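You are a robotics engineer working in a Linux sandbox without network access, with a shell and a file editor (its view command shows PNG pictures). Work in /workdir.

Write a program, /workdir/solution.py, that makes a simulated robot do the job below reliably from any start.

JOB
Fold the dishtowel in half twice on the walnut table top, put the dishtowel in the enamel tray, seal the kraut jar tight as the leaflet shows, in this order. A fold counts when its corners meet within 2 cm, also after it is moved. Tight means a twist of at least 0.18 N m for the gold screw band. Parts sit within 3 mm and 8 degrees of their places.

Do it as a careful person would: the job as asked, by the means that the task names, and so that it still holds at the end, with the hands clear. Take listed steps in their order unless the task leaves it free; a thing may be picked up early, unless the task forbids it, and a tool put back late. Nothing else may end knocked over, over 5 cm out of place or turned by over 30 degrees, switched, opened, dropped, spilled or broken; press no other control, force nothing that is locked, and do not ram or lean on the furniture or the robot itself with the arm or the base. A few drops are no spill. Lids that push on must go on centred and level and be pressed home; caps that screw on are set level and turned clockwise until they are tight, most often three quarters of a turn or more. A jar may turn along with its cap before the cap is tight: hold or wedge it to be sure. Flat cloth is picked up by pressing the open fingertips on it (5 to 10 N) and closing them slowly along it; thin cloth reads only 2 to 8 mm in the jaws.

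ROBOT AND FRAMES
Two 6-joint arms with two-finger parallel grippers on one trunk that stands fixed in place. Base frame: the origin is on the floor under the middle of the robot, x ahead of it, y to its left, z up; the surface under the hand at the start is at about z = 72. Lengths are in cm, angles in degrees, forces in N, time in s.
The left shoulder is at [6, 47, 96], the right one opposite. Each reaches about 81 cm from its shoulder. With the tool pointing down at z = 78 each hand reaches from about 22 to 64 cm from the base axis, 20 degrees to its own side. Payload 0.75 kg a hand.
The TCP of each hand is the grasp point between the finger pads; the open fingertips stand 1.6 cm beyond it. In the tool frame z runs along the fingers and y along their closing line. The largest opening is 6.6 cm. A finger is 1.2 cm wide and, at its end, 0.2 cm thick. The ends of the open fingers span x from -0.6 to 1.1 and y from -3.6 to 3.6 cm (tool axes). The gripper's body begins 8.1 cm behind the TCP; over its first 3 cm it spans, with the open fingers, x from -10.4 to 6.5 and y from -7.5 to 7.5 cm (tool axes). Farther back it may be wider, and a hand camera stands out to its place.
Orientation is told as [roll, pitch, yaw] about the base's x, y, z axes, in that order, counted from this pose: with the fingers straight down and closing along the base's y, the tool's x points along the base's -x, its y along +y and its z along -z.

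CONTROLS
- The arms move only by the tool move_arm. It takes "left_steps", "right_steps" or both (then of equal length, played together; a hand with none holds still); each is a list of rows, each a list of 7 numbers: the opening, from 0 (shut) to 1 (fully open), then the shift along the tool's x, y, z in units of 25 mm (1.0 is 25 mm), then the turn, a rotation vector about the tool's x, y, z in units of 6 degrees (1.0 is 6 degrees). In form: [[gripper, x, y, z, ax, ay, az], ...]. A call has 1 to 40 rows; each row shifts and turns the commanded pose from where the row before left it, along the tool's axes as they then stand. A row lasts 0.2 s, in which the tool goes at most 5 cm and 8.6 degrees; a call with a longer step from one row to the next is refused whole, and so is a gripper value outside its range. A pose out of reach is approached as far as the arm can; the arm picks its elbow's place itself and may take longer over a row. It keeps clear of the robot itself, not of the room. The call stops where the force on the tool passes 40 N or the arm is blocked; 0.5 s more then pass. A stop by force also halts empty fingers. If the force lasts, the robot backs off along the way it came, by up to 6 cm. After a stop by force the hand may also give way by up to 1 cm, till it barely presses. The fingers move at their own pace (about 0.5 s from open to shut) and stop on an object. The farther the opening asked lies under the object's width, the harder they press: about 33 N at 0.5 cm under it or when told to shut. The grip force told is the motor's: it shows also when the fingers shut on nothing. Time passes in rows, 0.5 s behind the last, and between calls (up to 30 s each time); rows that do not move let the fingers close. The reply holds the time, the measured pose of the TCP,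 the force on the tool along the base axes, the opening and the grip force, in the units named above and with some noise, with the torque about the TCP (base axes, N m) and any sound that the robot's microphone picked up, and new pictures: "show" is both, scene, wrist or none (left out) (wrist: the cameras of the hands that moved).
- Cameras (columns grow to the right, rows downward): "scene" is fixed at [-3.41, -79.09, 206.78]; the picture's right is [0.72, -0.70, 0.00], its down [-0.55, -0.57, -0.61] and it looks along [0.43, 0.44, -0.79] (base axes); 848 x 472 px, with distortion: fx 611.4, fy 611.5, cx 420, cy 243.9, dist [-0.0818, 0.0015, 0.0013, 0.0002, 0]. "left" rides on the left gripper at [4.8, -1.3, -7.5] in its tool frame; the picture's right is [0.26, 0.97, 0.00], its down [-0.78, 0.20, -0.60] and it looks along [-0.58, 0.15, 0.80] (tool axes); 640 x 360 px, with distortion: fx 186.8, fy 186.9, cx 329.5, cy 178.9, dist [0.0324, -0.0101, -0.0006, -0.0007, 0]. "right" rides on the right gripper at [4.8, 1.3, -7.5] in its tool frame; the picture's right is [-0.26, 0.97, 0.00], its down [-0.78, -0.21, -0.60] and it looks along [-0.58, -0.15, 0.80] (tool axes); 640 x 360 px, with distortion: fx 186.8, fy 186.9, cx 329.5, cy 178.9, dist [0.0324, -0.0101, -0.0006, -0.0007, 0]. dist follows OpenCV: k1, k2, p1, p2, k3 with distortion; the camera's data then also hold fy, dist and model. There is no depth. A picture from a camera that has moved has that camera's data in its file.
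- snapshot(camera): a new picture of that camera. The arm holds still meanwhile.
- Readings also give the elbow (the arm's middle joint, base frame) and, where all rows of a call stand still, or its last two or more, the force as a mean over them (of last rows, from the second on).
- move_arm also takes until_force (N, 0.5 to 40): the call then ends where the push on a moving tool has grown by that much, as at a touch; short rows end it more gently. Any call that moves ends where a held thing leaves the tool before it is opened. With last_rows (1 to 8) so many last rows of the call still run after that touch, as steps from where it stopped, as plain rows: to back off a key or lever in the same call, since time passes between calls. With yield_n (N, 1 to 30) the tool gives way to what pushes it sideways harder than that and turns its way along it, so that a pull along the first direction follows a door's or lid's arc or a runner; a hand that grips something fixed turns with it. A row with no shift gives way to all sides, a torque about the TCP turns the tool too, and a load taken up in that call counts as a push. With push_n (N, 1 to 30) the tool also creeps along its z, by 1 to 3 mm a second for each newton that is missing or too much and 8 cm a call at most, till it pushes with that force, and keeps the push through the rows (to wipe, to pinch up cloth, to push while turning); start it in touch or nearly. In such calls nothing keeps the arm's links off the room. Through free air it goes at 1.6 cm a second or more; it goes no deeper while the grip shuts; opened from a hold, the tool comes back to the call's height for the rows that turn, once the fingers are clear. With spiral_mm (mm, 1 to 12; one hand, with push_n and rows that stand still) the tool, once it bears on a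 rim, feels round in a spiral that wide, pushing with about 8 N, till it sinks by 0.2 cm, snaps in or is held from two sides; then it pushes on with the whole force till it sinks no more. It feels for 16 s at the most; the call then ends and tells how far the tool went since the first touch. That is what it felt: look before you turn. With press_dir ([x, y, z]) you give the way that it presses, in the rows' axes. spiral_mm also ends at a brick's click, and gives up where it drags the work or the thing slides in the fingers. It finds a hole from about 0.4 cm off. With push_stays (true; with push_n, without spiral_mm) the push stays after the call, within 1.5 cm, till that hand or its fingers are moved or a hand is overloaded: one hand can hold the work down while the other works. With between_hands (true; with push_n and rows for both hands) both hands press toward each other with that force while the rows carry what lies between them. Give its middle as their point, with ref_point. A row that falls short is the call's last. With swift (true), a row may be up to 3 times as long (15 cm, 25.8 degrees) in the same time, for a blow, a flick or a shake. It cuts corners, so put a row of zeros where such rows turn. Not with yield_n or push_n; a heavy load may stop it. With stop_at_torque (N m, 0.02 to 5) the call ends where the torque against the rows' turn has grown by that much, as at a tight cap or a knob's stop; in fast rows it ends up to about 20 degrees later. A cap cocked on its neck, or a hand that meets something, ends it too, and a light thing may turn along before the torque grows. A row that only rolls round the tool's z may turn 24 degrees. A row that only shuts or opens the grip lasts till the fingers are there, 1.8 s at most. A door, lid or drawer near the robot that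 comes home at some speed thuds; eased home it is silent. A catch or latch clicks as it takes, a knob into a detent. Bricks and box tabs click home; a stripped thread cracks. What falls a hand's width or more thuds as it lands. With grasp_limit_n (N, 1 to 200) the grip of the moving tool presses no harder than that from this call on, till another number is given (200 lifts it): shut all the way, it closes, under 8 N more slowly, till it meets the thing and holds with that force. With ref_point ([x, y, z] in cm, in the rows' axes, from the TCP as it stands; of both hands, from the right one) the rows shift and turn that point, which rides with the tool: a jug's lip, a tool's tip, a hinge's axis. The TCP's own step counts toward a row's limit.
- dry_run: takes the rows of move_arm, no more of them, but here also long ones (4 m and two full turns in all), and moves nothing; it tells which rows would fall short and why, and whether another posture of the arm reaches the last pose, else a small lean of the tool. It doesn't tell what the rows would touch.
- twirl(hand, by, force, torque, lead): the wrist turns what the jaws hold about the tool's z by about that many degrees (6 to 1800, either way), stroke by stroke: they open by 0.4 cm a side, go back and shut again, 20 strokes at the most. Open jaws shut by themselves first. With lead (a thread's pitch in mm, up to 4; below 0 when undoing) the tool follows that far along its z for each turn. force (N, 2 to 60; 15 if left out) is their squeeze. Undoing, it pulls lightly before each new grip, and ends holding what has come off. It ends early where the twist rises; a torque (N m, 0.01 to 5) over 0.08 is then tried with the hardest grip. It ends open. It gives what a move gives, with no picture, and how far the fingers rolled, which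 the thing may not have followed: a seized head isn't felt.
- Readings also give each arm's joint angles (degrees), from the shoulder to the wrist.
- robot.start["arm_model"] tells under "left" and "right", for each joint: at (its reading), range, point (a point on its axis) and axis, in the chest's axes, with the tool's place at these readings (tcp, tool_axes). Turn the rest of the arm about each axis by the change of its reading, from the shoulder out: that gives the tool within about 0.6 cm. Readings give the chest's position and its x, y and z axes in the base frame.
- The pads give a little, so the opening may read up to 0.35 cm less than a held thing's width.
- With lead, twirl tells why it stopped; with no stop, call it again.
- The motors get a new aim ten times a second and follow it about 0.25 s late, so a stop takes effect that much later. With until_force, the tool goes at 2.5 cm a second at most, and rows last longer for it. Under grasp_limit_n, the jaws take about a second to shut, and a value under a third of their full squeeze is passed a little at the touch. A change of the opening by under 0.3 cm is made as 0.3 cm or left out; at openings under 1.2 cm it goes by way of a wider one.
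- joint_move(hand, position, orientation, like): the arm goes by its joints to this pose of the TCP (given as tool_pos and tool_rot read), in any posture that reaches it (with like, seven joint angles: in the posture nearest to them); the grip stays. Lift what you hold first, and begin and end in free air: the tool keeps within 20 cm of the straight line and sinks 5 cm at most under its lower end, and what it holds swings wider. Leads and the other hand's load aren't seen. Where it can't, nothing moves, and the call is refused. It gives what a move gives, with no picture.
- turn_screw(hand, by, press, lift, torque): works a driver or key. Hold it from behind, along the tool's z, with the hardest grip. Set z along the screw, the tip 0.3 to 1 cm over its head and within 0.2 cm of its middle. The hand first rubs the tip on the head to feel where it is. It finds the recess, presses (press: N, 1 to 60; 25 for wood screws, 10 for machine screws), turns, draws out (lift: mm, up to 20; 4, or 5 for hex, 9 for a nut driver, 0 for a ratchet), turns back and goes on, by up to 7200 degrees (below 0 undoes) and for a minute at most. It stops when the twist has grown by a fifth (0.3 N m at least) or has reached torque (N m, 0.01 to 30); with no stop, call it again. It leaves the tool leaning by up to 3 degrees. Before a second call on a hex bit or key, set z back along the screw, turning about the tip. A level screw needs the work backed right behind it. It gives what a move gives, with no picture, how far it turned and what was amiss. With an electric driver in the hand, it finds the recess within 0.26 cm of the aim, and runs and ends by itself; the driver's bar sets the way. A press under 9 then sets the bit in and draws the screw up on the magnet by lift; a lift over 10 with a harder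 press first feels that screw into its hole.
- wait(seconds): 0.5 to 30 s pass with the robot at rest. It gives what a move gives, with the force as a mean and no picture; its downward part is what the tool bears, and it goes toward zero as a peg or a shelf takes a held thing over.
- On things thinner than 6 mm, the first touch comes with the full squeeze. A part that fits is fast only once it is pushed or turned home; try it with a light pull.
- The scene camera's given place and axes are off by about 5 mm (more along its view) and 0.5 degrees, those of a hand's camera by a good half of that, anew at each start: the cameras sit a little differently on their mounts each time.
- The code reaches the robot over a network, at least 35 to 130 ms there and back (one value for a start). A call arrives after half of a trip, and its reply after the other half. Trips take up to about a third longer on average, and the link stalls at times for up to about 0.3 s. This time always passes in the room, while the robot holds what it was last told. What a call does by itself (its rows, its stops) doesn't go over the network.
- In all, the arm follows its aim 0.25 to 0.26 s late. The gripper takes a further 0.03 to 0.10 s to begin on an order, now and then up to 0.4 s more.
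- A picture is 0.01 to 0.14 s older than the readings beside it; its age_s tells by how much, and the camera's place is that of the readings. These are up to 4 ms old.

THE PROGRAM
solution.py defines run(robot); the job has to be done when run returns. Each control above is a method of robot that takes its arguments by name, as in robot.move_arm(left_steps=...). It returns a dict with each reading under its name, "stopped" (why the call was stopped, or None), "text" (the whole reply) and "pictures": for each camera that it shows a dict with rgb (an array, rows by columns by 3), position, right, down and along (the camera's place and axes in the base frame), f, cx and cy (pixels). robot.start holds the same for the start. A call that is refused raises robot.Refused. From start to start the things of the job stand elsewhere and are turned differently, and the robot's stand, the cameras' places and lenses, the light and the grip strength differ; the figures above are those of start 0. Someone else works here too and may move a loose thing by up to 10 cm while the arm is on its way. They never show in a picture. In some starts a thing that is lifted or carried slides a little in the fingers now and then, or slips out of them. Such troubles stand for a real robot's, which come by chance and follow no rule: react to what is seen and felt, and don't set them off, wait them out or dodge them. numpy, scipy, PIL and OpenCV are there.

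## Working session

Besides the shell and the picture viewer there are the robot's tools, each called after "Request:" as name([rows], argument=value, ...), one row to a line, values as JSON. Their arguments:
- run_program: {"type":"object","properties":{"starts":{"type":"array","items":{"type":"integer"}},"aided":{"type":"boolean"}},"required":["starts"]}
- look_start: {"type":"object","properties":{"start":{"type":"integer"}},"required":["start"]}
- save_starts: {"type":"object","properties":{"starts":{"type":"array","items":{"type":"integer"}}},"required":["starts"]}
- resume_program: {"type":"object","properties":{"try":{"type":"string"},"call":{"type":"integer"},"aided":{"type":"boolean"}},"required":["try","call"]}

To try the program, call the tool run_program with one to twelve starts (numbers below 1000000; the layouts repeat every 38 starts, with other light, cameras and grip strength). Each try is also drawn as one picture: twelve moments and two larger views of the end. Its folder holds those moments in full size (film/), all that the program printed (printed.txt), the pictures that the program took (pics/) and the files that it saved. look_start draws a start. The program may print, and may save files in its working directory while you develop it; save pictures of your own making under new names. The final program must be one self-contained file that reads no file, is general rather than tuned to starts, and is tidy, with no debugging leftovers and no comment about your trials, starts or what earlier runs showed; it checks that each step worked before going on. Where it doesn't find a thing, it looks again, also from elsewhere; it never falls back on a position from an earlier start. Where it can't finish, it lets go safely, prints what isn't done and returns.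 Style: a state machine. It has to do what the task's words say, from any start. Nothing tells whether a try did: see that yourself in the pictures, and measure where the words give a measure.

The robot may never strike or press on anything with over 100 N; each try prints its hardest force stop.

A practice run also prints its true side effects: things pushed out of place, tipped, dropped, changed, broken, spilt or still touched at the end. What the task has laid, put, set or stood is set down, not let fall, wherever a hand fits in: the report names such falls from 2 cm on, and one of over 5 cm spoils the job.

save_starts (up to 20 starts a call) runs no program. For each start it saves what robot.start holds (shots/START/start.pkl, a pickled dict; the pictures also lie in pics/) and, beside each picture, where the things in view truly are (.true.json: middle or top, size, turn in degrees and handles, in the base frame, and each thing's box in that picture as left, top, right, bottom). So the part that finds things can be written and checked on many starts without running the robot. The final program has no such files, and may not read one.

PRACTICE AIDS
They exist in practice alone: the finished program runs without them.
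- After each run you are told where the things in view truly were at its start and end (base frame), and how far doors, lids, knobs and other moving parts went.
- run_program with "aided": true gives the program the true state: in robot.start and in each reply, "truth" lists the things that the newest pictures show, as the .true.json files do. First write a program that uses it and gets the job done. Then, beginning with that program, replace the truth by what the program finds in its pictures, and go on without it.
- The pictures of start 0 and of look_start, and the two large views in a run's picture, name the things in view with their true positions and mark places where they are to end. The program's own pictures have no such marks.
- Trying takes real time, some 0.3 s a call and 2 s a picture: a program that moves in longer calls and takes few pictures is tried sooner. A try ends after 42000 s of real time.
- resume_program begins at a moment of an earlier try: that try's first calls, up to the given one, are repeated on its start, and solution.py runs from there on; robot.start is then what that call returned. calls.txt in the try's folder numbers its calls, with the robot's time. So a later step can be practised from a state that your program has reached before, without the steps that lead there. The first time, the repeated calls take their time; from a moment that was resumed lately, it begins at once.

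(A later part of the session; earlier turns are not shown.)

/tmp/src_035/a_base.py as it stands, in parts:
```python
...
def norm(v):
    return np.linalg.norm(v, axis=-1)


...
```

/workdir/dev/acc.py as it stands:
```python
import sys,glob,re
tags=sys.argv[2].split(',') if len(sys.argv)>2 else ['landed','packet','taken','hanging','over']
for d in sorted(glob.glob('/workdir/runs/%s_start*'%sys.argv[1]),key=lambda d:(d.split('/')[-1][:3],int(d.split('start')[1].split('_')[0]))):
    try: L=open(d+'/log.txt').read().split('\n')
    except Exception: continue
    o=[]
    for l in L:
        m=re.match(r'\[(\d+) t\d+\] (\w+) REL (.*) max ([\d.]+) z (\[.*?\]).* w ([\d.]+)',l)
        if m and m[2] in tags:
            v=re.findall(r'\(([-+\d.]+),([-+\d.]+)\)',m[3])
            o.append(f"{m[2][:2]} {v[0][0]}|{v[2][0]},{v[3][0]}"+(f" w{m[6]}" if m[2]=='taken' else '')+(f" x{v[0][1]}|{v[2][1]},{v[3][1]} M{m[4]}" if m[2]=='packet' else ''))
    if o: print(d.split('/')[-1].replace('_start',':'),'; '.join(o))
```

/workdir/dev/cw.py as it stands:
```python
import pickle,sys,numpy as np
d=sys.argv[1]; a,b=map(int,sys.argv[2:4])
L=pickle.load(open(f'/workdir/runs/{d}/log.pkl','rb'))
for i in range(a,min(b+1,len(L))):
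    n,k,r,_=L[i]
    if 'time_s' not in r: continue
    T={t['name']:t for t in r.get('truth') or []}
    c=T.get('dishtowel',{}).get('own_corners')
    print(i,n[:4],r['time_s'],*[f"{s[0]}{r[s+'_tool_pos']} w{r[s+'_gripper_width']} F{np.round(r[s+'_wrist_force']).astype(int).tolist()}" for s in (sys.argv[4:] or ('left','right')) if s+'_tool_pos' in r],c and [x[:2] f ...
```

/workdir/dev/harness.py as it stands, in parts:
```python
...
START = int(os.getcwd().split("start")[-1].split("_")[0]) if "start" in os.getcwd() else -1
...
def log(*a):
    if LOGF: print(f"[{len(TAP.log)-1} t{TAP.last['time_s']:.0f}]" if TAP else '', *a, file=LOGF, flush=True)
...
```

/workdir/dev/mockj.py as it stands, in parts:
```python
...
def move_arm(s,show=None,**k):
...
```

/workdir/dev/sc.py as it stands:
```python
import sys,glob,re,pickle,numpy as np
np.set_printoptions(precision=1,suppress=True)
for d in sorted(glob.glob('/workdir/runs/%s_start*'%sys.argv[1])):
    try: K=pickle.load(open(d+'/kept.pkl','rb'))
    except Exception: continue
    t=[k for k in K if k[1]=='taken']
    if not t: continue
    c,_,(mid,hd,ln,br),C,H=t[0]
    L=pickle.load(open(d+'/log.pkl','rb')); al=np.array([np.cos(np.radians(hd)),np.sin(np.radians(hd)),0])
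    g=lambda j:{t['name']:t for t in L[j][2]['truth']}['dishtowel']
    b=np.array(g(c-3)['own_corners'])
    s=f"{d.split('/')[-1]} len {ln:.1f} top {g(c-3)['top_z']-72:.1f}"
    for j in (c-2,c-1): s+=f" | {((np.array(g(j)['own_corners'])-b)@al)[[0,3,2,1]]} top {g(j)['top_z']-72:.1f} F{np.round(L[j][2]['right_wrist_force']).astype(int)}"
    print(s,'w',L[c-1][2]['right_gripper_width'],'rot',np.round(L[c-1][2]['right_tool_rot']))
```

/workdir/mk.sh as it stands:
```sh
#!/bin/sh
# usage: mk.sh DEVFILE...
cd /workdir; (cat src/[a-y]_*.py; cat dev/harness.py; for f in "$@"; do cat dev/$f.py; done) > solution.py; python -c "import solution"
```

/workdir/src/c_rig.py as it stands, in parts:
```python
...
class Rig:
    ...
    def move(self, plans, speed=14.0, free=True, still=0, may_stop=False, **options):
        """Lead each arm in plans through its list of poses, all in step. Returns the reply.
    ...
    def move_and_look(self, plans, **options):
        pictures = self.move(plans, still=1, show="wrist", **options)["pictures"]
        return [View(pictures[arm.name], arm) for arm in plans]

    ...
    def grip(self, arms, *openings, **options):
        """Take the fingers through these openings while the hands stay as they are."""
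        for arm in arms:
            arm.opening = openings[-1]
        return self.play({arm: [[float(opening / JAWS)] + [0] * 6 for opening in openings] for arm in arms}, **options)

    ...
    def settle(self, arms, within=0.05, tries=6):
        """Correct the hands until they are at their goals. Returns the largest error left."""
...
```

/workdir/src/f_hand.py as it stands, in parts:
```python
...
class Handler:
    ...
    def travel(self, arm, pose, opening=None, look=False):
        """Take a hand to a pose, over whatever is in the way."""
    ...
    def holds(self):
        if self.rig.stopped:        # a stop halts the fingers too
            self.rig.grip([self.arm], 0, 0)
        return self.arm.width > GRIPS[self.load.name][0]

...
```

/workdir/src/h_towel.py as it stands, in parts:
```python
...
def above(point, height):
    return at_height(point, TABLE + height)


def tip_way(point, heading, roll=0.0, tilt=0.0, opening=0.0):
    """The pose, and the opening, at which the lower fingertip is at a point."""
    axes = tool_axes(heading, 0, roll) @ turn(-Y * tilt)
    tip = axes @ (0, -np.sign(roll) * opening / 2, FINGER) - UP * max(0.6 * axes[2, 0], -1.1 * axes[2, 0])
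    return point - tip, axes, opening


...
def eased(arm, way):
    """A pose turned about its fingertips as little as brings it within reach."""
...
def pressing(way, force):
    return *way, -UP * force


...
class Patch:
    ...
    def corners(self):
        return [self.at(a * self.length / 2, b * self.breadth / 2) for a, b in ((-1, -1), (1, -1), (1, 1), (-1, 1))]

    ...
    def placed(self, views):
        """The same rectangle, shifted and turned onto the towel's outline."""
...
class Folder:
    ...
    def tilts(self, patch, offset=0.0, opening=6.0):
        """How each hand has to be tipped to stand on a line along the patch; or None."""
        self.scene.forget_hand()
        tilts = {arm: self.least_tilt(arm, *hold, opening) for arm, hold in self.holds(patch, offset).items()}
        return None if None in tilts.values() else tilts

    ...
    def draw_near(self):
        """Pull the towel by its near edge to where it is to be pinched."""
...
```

Request:
resume_program(try="036_start33", call=35, aided=true)

```text
start 33: the program ran to its end; ended at 140 s after 5 calls; force stops 0; side effects: kraut towel is still touched; picture: runs/037_start33/film.png
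truly, at the start (base frame, cm): dishtowel middle [49.9, -0.8, 72.1], its own corners [[35.3, 20.5, 72.1], [34.2, -19.7, 72.1], [63.7, -21.6, 72.1], [65.0, 18.7, 72.1]], 100% lying open; walnut table top top [59.0, 2.0, 72.0], turned -90.0 degrees; enamel tray top [59.0, -36.5, 72.4], turned -113.0 degrees; kraut jar middle [55.0, 26.0, 77.7], turned -90.0 degrees; stoneware pickle weight middle [64.6, 31.3, 73.0], turned -39.0 degrees; orange jar gasket middle [58.9, 46.0, 74.4], turned -91.0 degrees; white airlock lid middle [25.4, 29.9, 73.0], turned 60.0 degrees; black rubber bung middle [65.3, 39.3, 72.9], turned 103.0 degrees; clear airlock chamber middle [54.5, 35.3, 74.5], turned 10.0 degrees; green airlock bell middle [40.5, 40.7, 73.5], turned 116.0 degrees; gold screw band middle [65.3, 21.7, 72.9], turned -86.0 degrees; red airlock cap middle [43.6, 25.1, 72.8], turned 80.0 degrees; airlock parts board middle [52.9, 46.1, 73.5], turned -91.0 degrees
truly, at the end (base frame, cm): dishtowel middle [49.8, -1.3, 72.2], its own corners [[37.9, 20.5, 72.1], [36.2, -19.7, 72.1], [60.2, -22.7, 72.1], [62.8, 17.3, 72.1]], 87% lying open; walnut table top top [59.0, 2.0, 72.0], turned -90.0 degrees; enamel tray top [59.0, -36.5, 72.4], turned -113.0 degrees; kraut jar middle [55.0, 26.0, 77.7], turned -90.0 degrees; stoneware pickle weight middle [64.6, 31.3, 73.0], turned -39.0 degrees; orange jar gasket middle [58.9, 46.0, 74.4], turned -91.0 degrees; white airlock lid middle [25.4, 29.9, 73.0], turned 60.0 degrees; black rubber bung middle [65.3, 39.3, 72.9], turned 103.0 degrees; clear airlock chamber middle [54.5, 35.3, 74.5], turned 10.0 degrees; green airlock bell middle [40.5, 40.7, 73.5], turned 116.0 degrees; gold screw band middle [65.3, 21.7, 72.9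], turned -86.0 degrees; red airlock cap middle [43.6, 25.1, 72.8], turned 80.0 degrees; enamel tray middle [59.0, -36.5, 73.2], turned -113.0 degrees; kraut jar leaflet middle [80.4, 14.3, 85.3], turned -91.0 degrees; airlock parts board middle [52.9, 46.1, 73.5], turned -91.0 degrees
135.2 4.38 4.41 0.0 [[0.9, -0.1], [-0.7, -0.1], [0.9, 0.0], [-0.9, -0.1]]
136.6 2.9 3.01 2.3 [[1.7, -0.1], [-1.6, 0.0], [1.5, 0.0], [-1.6, 0.0]]
138.2 1.36 1.36 2.7 [[2.3, -0.2], [-2.1, -0.1], [2.2, -0.1], [-2.4, -0.1]]
139.6 0.21 0.21 27.7 [[2.4, -0.1], [-2.1, -1.3], [2.0, 0.0], [-3.5, -1.1]]
140.4 0.21 0.21 27.4 [[2.4, -0.1], [-2.1, -1.3], [2.0, 0.0], [-3.5, -1.1]]
```

```bash
cd /workdir; cat > dev/r1.py <<'E'
import numpy as np
def C(r): return np.array({t['name']:t for t in r['truth']}['dishtowel']['own_corners'])
def run(robot):
    a=C(robot.start); w0=None
    for ws,dz,opt in STEPS:
        rows=[[w/6.6,0,0,dz/2.5/len(ws),0,0,0] for w in ws]
        r=robot.move_arm(left_steps=rows,right_steps=rows,**opt)
        print(r['time_s'],r['left_gripper_width'],r['right_gripper_width'],r['right_grip_force'],round(r['right_wrist_force'][2]),(C(r)-a)[[0,3,1,2],:2].round(1).tolist())
E
(cat dev/r1.py; echo "STEPS=[([4.5,3,1.5],0,{}),([1.1],0,{}),([.7],0,{}),([.35],0,{}),([0],0,{})]") > solution.py
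```

```text
(no output)
```

Request:
resume_program(try="036_start33", call=35, aided=true)

```text
start 33: the program ran to its end; ended at 142 s after 5 calls; force stops 0; side effects: kraut towel is still touched; picture: runs/038_start33/film.png
truly, at the start (base frame, cm): dishtowel middle [49.9, -0.8, 72.1], its own corners [[35.3, 20.5, 72.1], [34.2, -19.7, 72.1], [63.7, -21.6, 72.1], [65.0, 18.7, 72.1]], 100% lying open; walnut table top top [59.0, 2.0, 72.0], turned -90.0 degrees; enamel tray top [59.0, -36.5, 72.4], turned -113.0 degrees; kraut jar middle [55.0, 26.0, 77.7], turned -90.0 degrees; stoneware pickle weight middle [64.6, 31.3, 73.0], turned -39.0 degrees; orange jar gasket middle [58.9, 46.0, 74.4], turned -91.0 degrees; white airlock lid middle [25.4, 29.9, 73.0], turned 60.0 degrees; black rubber bung middle [65.3, 39.3, 72.9], turned 103.0 degrees; clear airlock chamber middle [54.5, 35.3, 74.5], turned 10.0 degrees; green airlock bell middle [40.5, 40.7, 73.5], turned 116.0 degrees; gold screw band middle [65.3, 21.7, 72.9], turned -86.0 degrees; red airlock cap middle [43.6, 25.1, 72.8], turned 80.0 degrees; airlock parts board middle [52.9, 46.1, 73.5], turned -91.0 degrees
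truly, at the end (base frame, cm): dishtowel middle [49.3, -1.3, 72.3], its own corners [[38.0, 20.6, 72.1], [36.1, -19.7, 72.1], [57.5, -22.9, 72.1], [63.4, 16.4, 72.1]], 83% lying open; walnut table top top [59.0, 2.0, 72.0], turned -90.0 degrees; enamel tray top [59.0, -36.5, 72.4], turned -113.0 degrees; kraut jar middle [55.0, 26.0, 77.7], turned -90.0 degrees; stoneware pickle weight middle [64.6, 31.3, 73.0], turned -39.0 degrees; orange jar gasket middle [58.9, 46.0, 74.4], turned -91.0 degrees; white airlock lid middle [25.4, 29.9, 73.0], turned 60.0 degrees; black rubber bung middle [65.3, 39.3, 72.9], turned 103.0 degrees; green airlock bell middle [40.5, 40.7, 73.5], turned 116.0 degrees; gold screw band middle [65.3, 21.7, 72.9], turned -86.0 degrees; red airlock cap middle [43.6, 25.1, 72.8], turned 80.0 degrees; enamel tray middle [59.0, -36.5, 73.2], turned -113.0 degrees; kraut jar leaflet middle [80.4, 14.3, 85.3], turned -91.0 degrees; airlock parts board middle [52.9, 46.1, 73.5], turned -91.0 degrees
136.4 1.47 1.5 0.1 15 [[2.3, -0.1], [-2.0, -0.2], [2.0, -0.1], [-2.6, -0.2]]
137.9 0.94 1.08 0.2 14 [[2.4, -0.1], [-2.1, -0.3], [1.7, 0.1], [-3.0, -0.3]]
139.1 0.66 0.63 0.2 4 [[2.4, 0.0], [-1.8, -0.9], [1.8, 0.0], [-4.7, -0.7]]
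140.6 0.28 0.28 1.3 2 [[2.5, 0.0], [-1.5, -2.2], [1.9, 0.0], [-6.2, -1.3]]
141.6 0.21 0.21 28.0 1 [[2.5, 0.0], [-1.5, -2.2], [1.9, 0.0], [-6.2, -1.3]]
```

```bash
cd /workdir; (cat dev/r1.py; echo "STEPS=[([6,6,6],-4,{}),([5.0],0,{}),([5]*6,4,{}),([4,2.8,1.5],0,{}),([.7],0,{}),([0,0],0,{})]") > solution.py
```

```text
(no output)
```

Request:
resume_program(try="036_start33", call=35, aided=true)

```text
start 33: the program ran to its end; ended at 142 s after 6 calls; force stops 0; side effects: kraut towel is still touched; picture: runs/039_start33/film.png
truly, at the start (base frame, cm): dishtowel middle [49.9, -0.8, 72.1], its own corners [[35.3, 20.5, 72.1], [34.2, -19.7, 72.1], [63.7, -21.6, 72.1], [65.0, 18.7, 72.1]], 100% lying open; walnut table top top [59.0, 2.0, 72.0], turned -90.0 degrees; enamel tray top [59.0, -36.5, 72.4], turned -113.0 degrees; kraut jar middle [55.0, 26.0, 77.7], turned -90.0 degrees; stoneware pickle weight middle [64.6, 31.3, 73.0], turned -39.0 degrees; orange jar gasket middle [58.9, 46.0, 74.4], turned -91.0 degrees; white airlock lid middle [25.4, 29.9, 73.0], turned 60.0 degrees; black rubber bung middle [65.3, 39.3, 72.9], turned 103.0 degrees; clear airlock chamber middle [54.5, 35.3, 74.5], turned 10.0 degrees; green airlock bell middle [40.5, 40.7, 73.5], turned 116.0 degrees; gold screw band middle [65.3, 21.7, 72.9], turned -86.0 degrees; red airlock cap middle [43.6, 25.1, 72.8], turned 80.0 degrees; airlock parts board middle [52.9, 46.1, 73.5], turned -91.0 degrees
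truly, at the end (base frame, cm): dishtowel middle [49.9, 0.0, 72.3], its own corners [[39.3, 21.2, 72.1], [36.4, -18.9, 72.1], [61.4, -20.0, 72.1], [61.1, 19.9, 72.1]], 85% lying open; walnut table top top [59.0, 2.0, 72.0], turned -90.0 degrees; enamel tray top [59.0, -36.5, 72.4], turned -113.0 degrees; kraut jar middle [55.0, 26.0, 77.7], turned -90.0 degrees; stoneware pickle weight middle [64.6, 31.3, 73.0], turned -39.0 degrees; orange jar gasket middle [58.9, 46.0, 74.4], turned -91.0 degrees; white airlock lid middle [25.4, 29.9, 73.0], turned 60.0 degrees; black rubber bung middle [65.3, 39.3, 72.9], turned 103.0 degrees; green airlock bell middle [40.5, 40.7, 73.5], turned 116.0 degrees; gold screw band middle [65.3, 21.7, 72.9], turned -86.0 degrees; red airlock cap middle [43.6, 25.1, 72.8], turned 80.0 degrees; enamel tray middle [59.0, -36.5, 73.2], turned -113.0 degrees; kraut jar leaflet middle [80.4, 14.3, 85.3], turned -91.0 degrees; airlock parts board middle [52.9, 46.1, 73.5], turned -91.0 degrees
134.7 5.98 5.98 0.0 -7 [[-0.9, 0.0], [-1.2, 0.7], [-0.3, 0.1], [-0.5, 0.8]]
135.7 5.0 5.0 0.1 -7 [[-1.2, 0.0], [-1.9, 1.1], [-0.2, 0.0], [-0.3, 1.1]]
137.5 4.93 4.93 0.2 18 [[-0.9, 0.0], [-1.5, 0.5], [-0.1, 0.0], [-0.3, 1.1]]
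139.8 1.44 1.47 0.0 18 [[1.3, 0.2], [-2.8, 1.1], [1.6, 0.2], [-1.5, 1.1]]
141.3 0.42 0.59 1.4 2 [[2.8, 0.4], [-3.1, 1.1], [2.2, 0.5], [-1.9, 1.1]]
142.5 0.21 0.21 28.4 2 [[3.8, 0.6], [-3.8, 1.3], [2.2, 0.8], [-2.3, 1.6]]
```

```bash
cd /workdir; for d in runs/036_start*; do echo "$d $(grep -m1 'flat err' $d/log.txt | cut -d' ' -f3-) | $(grep -E '\] (jar|lid|band|cap) \[' $d/log.txt | head -4 | sed 's/.*err \(\[[^]]*\]\).*/\1/' | tr '\n' ' ')"; done; python3 dev/cw.py 036_start33 33 37 | cut -c1-150
```

```text
runs/036_start11 flat err [ 0.21 -0.41] 0.0 40.2 29.8 | [-0.29  0.16 -0.16] [-0.29  0.07 -0.03] [-0.38  0.09 -0.07] [-0.2   0.2  -0.08] 
runs/036_start12 flat err [-0.09 -0.9 ] -2.0 40.2 29.8 | [ 0.09 -0.63 -0.02] [ 0.08 -0.53 -0.02] [ 0.17 -0.47 -0.11] [ 0.43 -0.35 -0.02] 
runs/036_start13  | [ 0.15  0.04 -0.05] [0.22 0.13 0.11] [ 0.11 -0.02 -0.1 ] 
runs/036_start15 flat err [0.41 0.12] -0.6 40.2 29.8 | [ 0.11  0.76 -0.23] [ 0.16  0.71 -0.11] [0.18 0.63 0.  ] [ 0.08  0.67 -0.32] 
runs/036_start17 flat err [0.27 0.42] 0.3 40.2 29.8 | [-0.5   1.01 -0.14] [-0.43  0.84 -0.23] [-0.44  0.55 -0.22] [-0.3   0.25 -0.16] 
runs/036_start21 flat err [ 0.39 -0.45] -1.0 40.2 29.8 | [ 0.27  0.1  -0.14] [ 0.32  0.15 -0.15] [ 0.25  0.04 -0.14] [ 0.37 -0.01 -0.12] 
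runs/036_start26 flat err [ 0.31 -0.7 ] -1.3 40.2 29.8 | [ 0.15 -0.39 -0.04] [ 0.24 -0.23 -0.11] [ 0.33 -0.2  -0.05] [ 0.3  -0.31 -0.06] 
runs/036_start29 flat err [ 0.92 -0.92] -1.6 40.2 29.8 | [ 0.89 -0.74  0.02] [ 0.86 -0.48 -0.07] [ 1.1  -0.36  0.06] [ 1.1  -0.66 -0.14] 
runs/036_start31  | [-0.02 -0.05 -0.02] [ 0.02  0.1  -0.  ] [0.14 0.2  0.08] [ 0.32  0.18 -0.  ] 
runs/036_start33 flat err [ 0.67 -0.78] -1.0 40.2 29.8 | [ 0.37 -0.28  0.24] [ 0.53 -0.16  0.01] [ 0.4  -0.27  0.2 ] [ 0.41 -0.15  0.06] 
runs/036_start37 flat err [ 0.77 -1.02] -1.5 40.2 29.8 | [ 0.61 -0.81  0.09] [ 0.58 -0.72  0.09] [ 0.53 -0.42 -0.02] [ 0.59 -0.55 -0.03] 
runs/036_start39 flat err [ 0.14 -0.45] -0.9 40.2 29.8 | [-0.23  0.12  0.23] [-0.33  0.03  0.02] [-0.23  0.09  0.04] [-0.25  0.13 -0.08] 
33 move 130.1 l[50.64, 14.39, 76.41] w5.98 F[-2, 1, -1] r[48.98, -16.04, 76.32] w5.98 F[12, 9, -2] [[35.3, 20.5], [34.2, -19.7], [63.7, -21.6], [65.0,
34 move 131.3 l[50.65, 14.38, 76.44] w5.98 F[-1, 1, -2] r[49.08, -16.13, 76.33] w5.98 F[10, 6, -3] [[35.3, 20.5], [34.2, -19.7], [63.7, -21.6], [65.0,
35 move 133.5 l[50.57, 14.32, 73.68] w5.98 F[0, 1, 16] r[49.08, -16.23, 73.83] w6.02 F[8, 7, 14] [[35.5, 20.6], [34.2, -19.7], [63.7, -21.6], [64.9, 1
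36 move 136.9 l[50.5, 14.29, 73.71] w0.21 F[2, -1, 16] r[49.07, -16.36, 73.81] w0.21 F[0, -1, 14] [[38.1, 20.5], [36.4, -19.7], [57.5, -22.5], [63.4, 
37 move 138.9 l[50.62, 14.21, 74.97] w0.21 F[14, -11, -8] r[48.93, -16.18, 75.1] w0.21 F[16, 11, -8] [[38.2, 20.6], [36.2, -19.6], [57.5, -22.6], [63.
```

```bash
cd /workdir
cat > dev/z3.py <<'E'
MODES={'cloth':range(1000)}; FRESH=[]; LOOK=[]; KEYS=[]; PLAN={}
SS=[0,2,3,4,5,6,7,10,11,13,14,20]
def trials(job):
    f=job.folder; f.draw_near(); rig=f.rig; f.tipped=f.tilts(f.patch); i=SS.index(START)
    for k in range(5):
        op=(4.8,5.4,6.0)[(i+k)%3]; e=(0,.4,-.4,.8,-.8)[(k+i//3*(k<3)*0)%5]
        def way(arm,height,opening=op):
            point,heading=f.holds(f.patch,0.2-e*(1 if (arm is rig.left)==(i%2==0) else -1))[arm]
            return eased(arm,tip_way(above(point,height),heading,0,f.tipped[arm],opening))
        if k==0: V=[f.handler.travel(arm,way(arm,14)[:2],op,look=True) for arm in rig.arms]
        else: V=rig.move_and_look({arm:[way(arm,14)] for arm in rig.arms})
        f.patch=f.patch.placed(V)
        rig.move({arm:[way(arm,6),way(arm,3)] for arm in rig.arms},still=1); rig.settle(rig.arms,.2,2)
        a=corners()
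        rig.move({arm:[way(arm,.2),pressing(way(arm,.2),13)] for arm in rig.arms},speed=5,free=False,still=1,may_stop=True)
        F=[round(x.force[2]) for x in rig.arms]
        rig.grip(rig.arms,op-1.4,2.8,1.5,0,0)
        d=-(corners()-a)@f.patch.across; s=1 if i%2==0 else -1
        log('TRIAL',op,'L',e*s,d[[0,3]].round(1),rig.left.width,F[0],'R',-e*s,d[[1,2]].round(1),rig.right.width,F[1],'size',round(norm(a[0]-a[3]),1),round(norm(a[1]-a[2]),1),rig.stopped or '')
        if k==4: break
        rig.grip(rig.arms,2.5,5,6.6)
        rig.move({arm:[way(arm,.2,6.6),way(arm,2,6.6)] for arm in rig.arms},speed=4,free=False,may_stop=True)
Job.fold_once=trials
E
./mk.sh z2 z3
```

```text
(no output)
```

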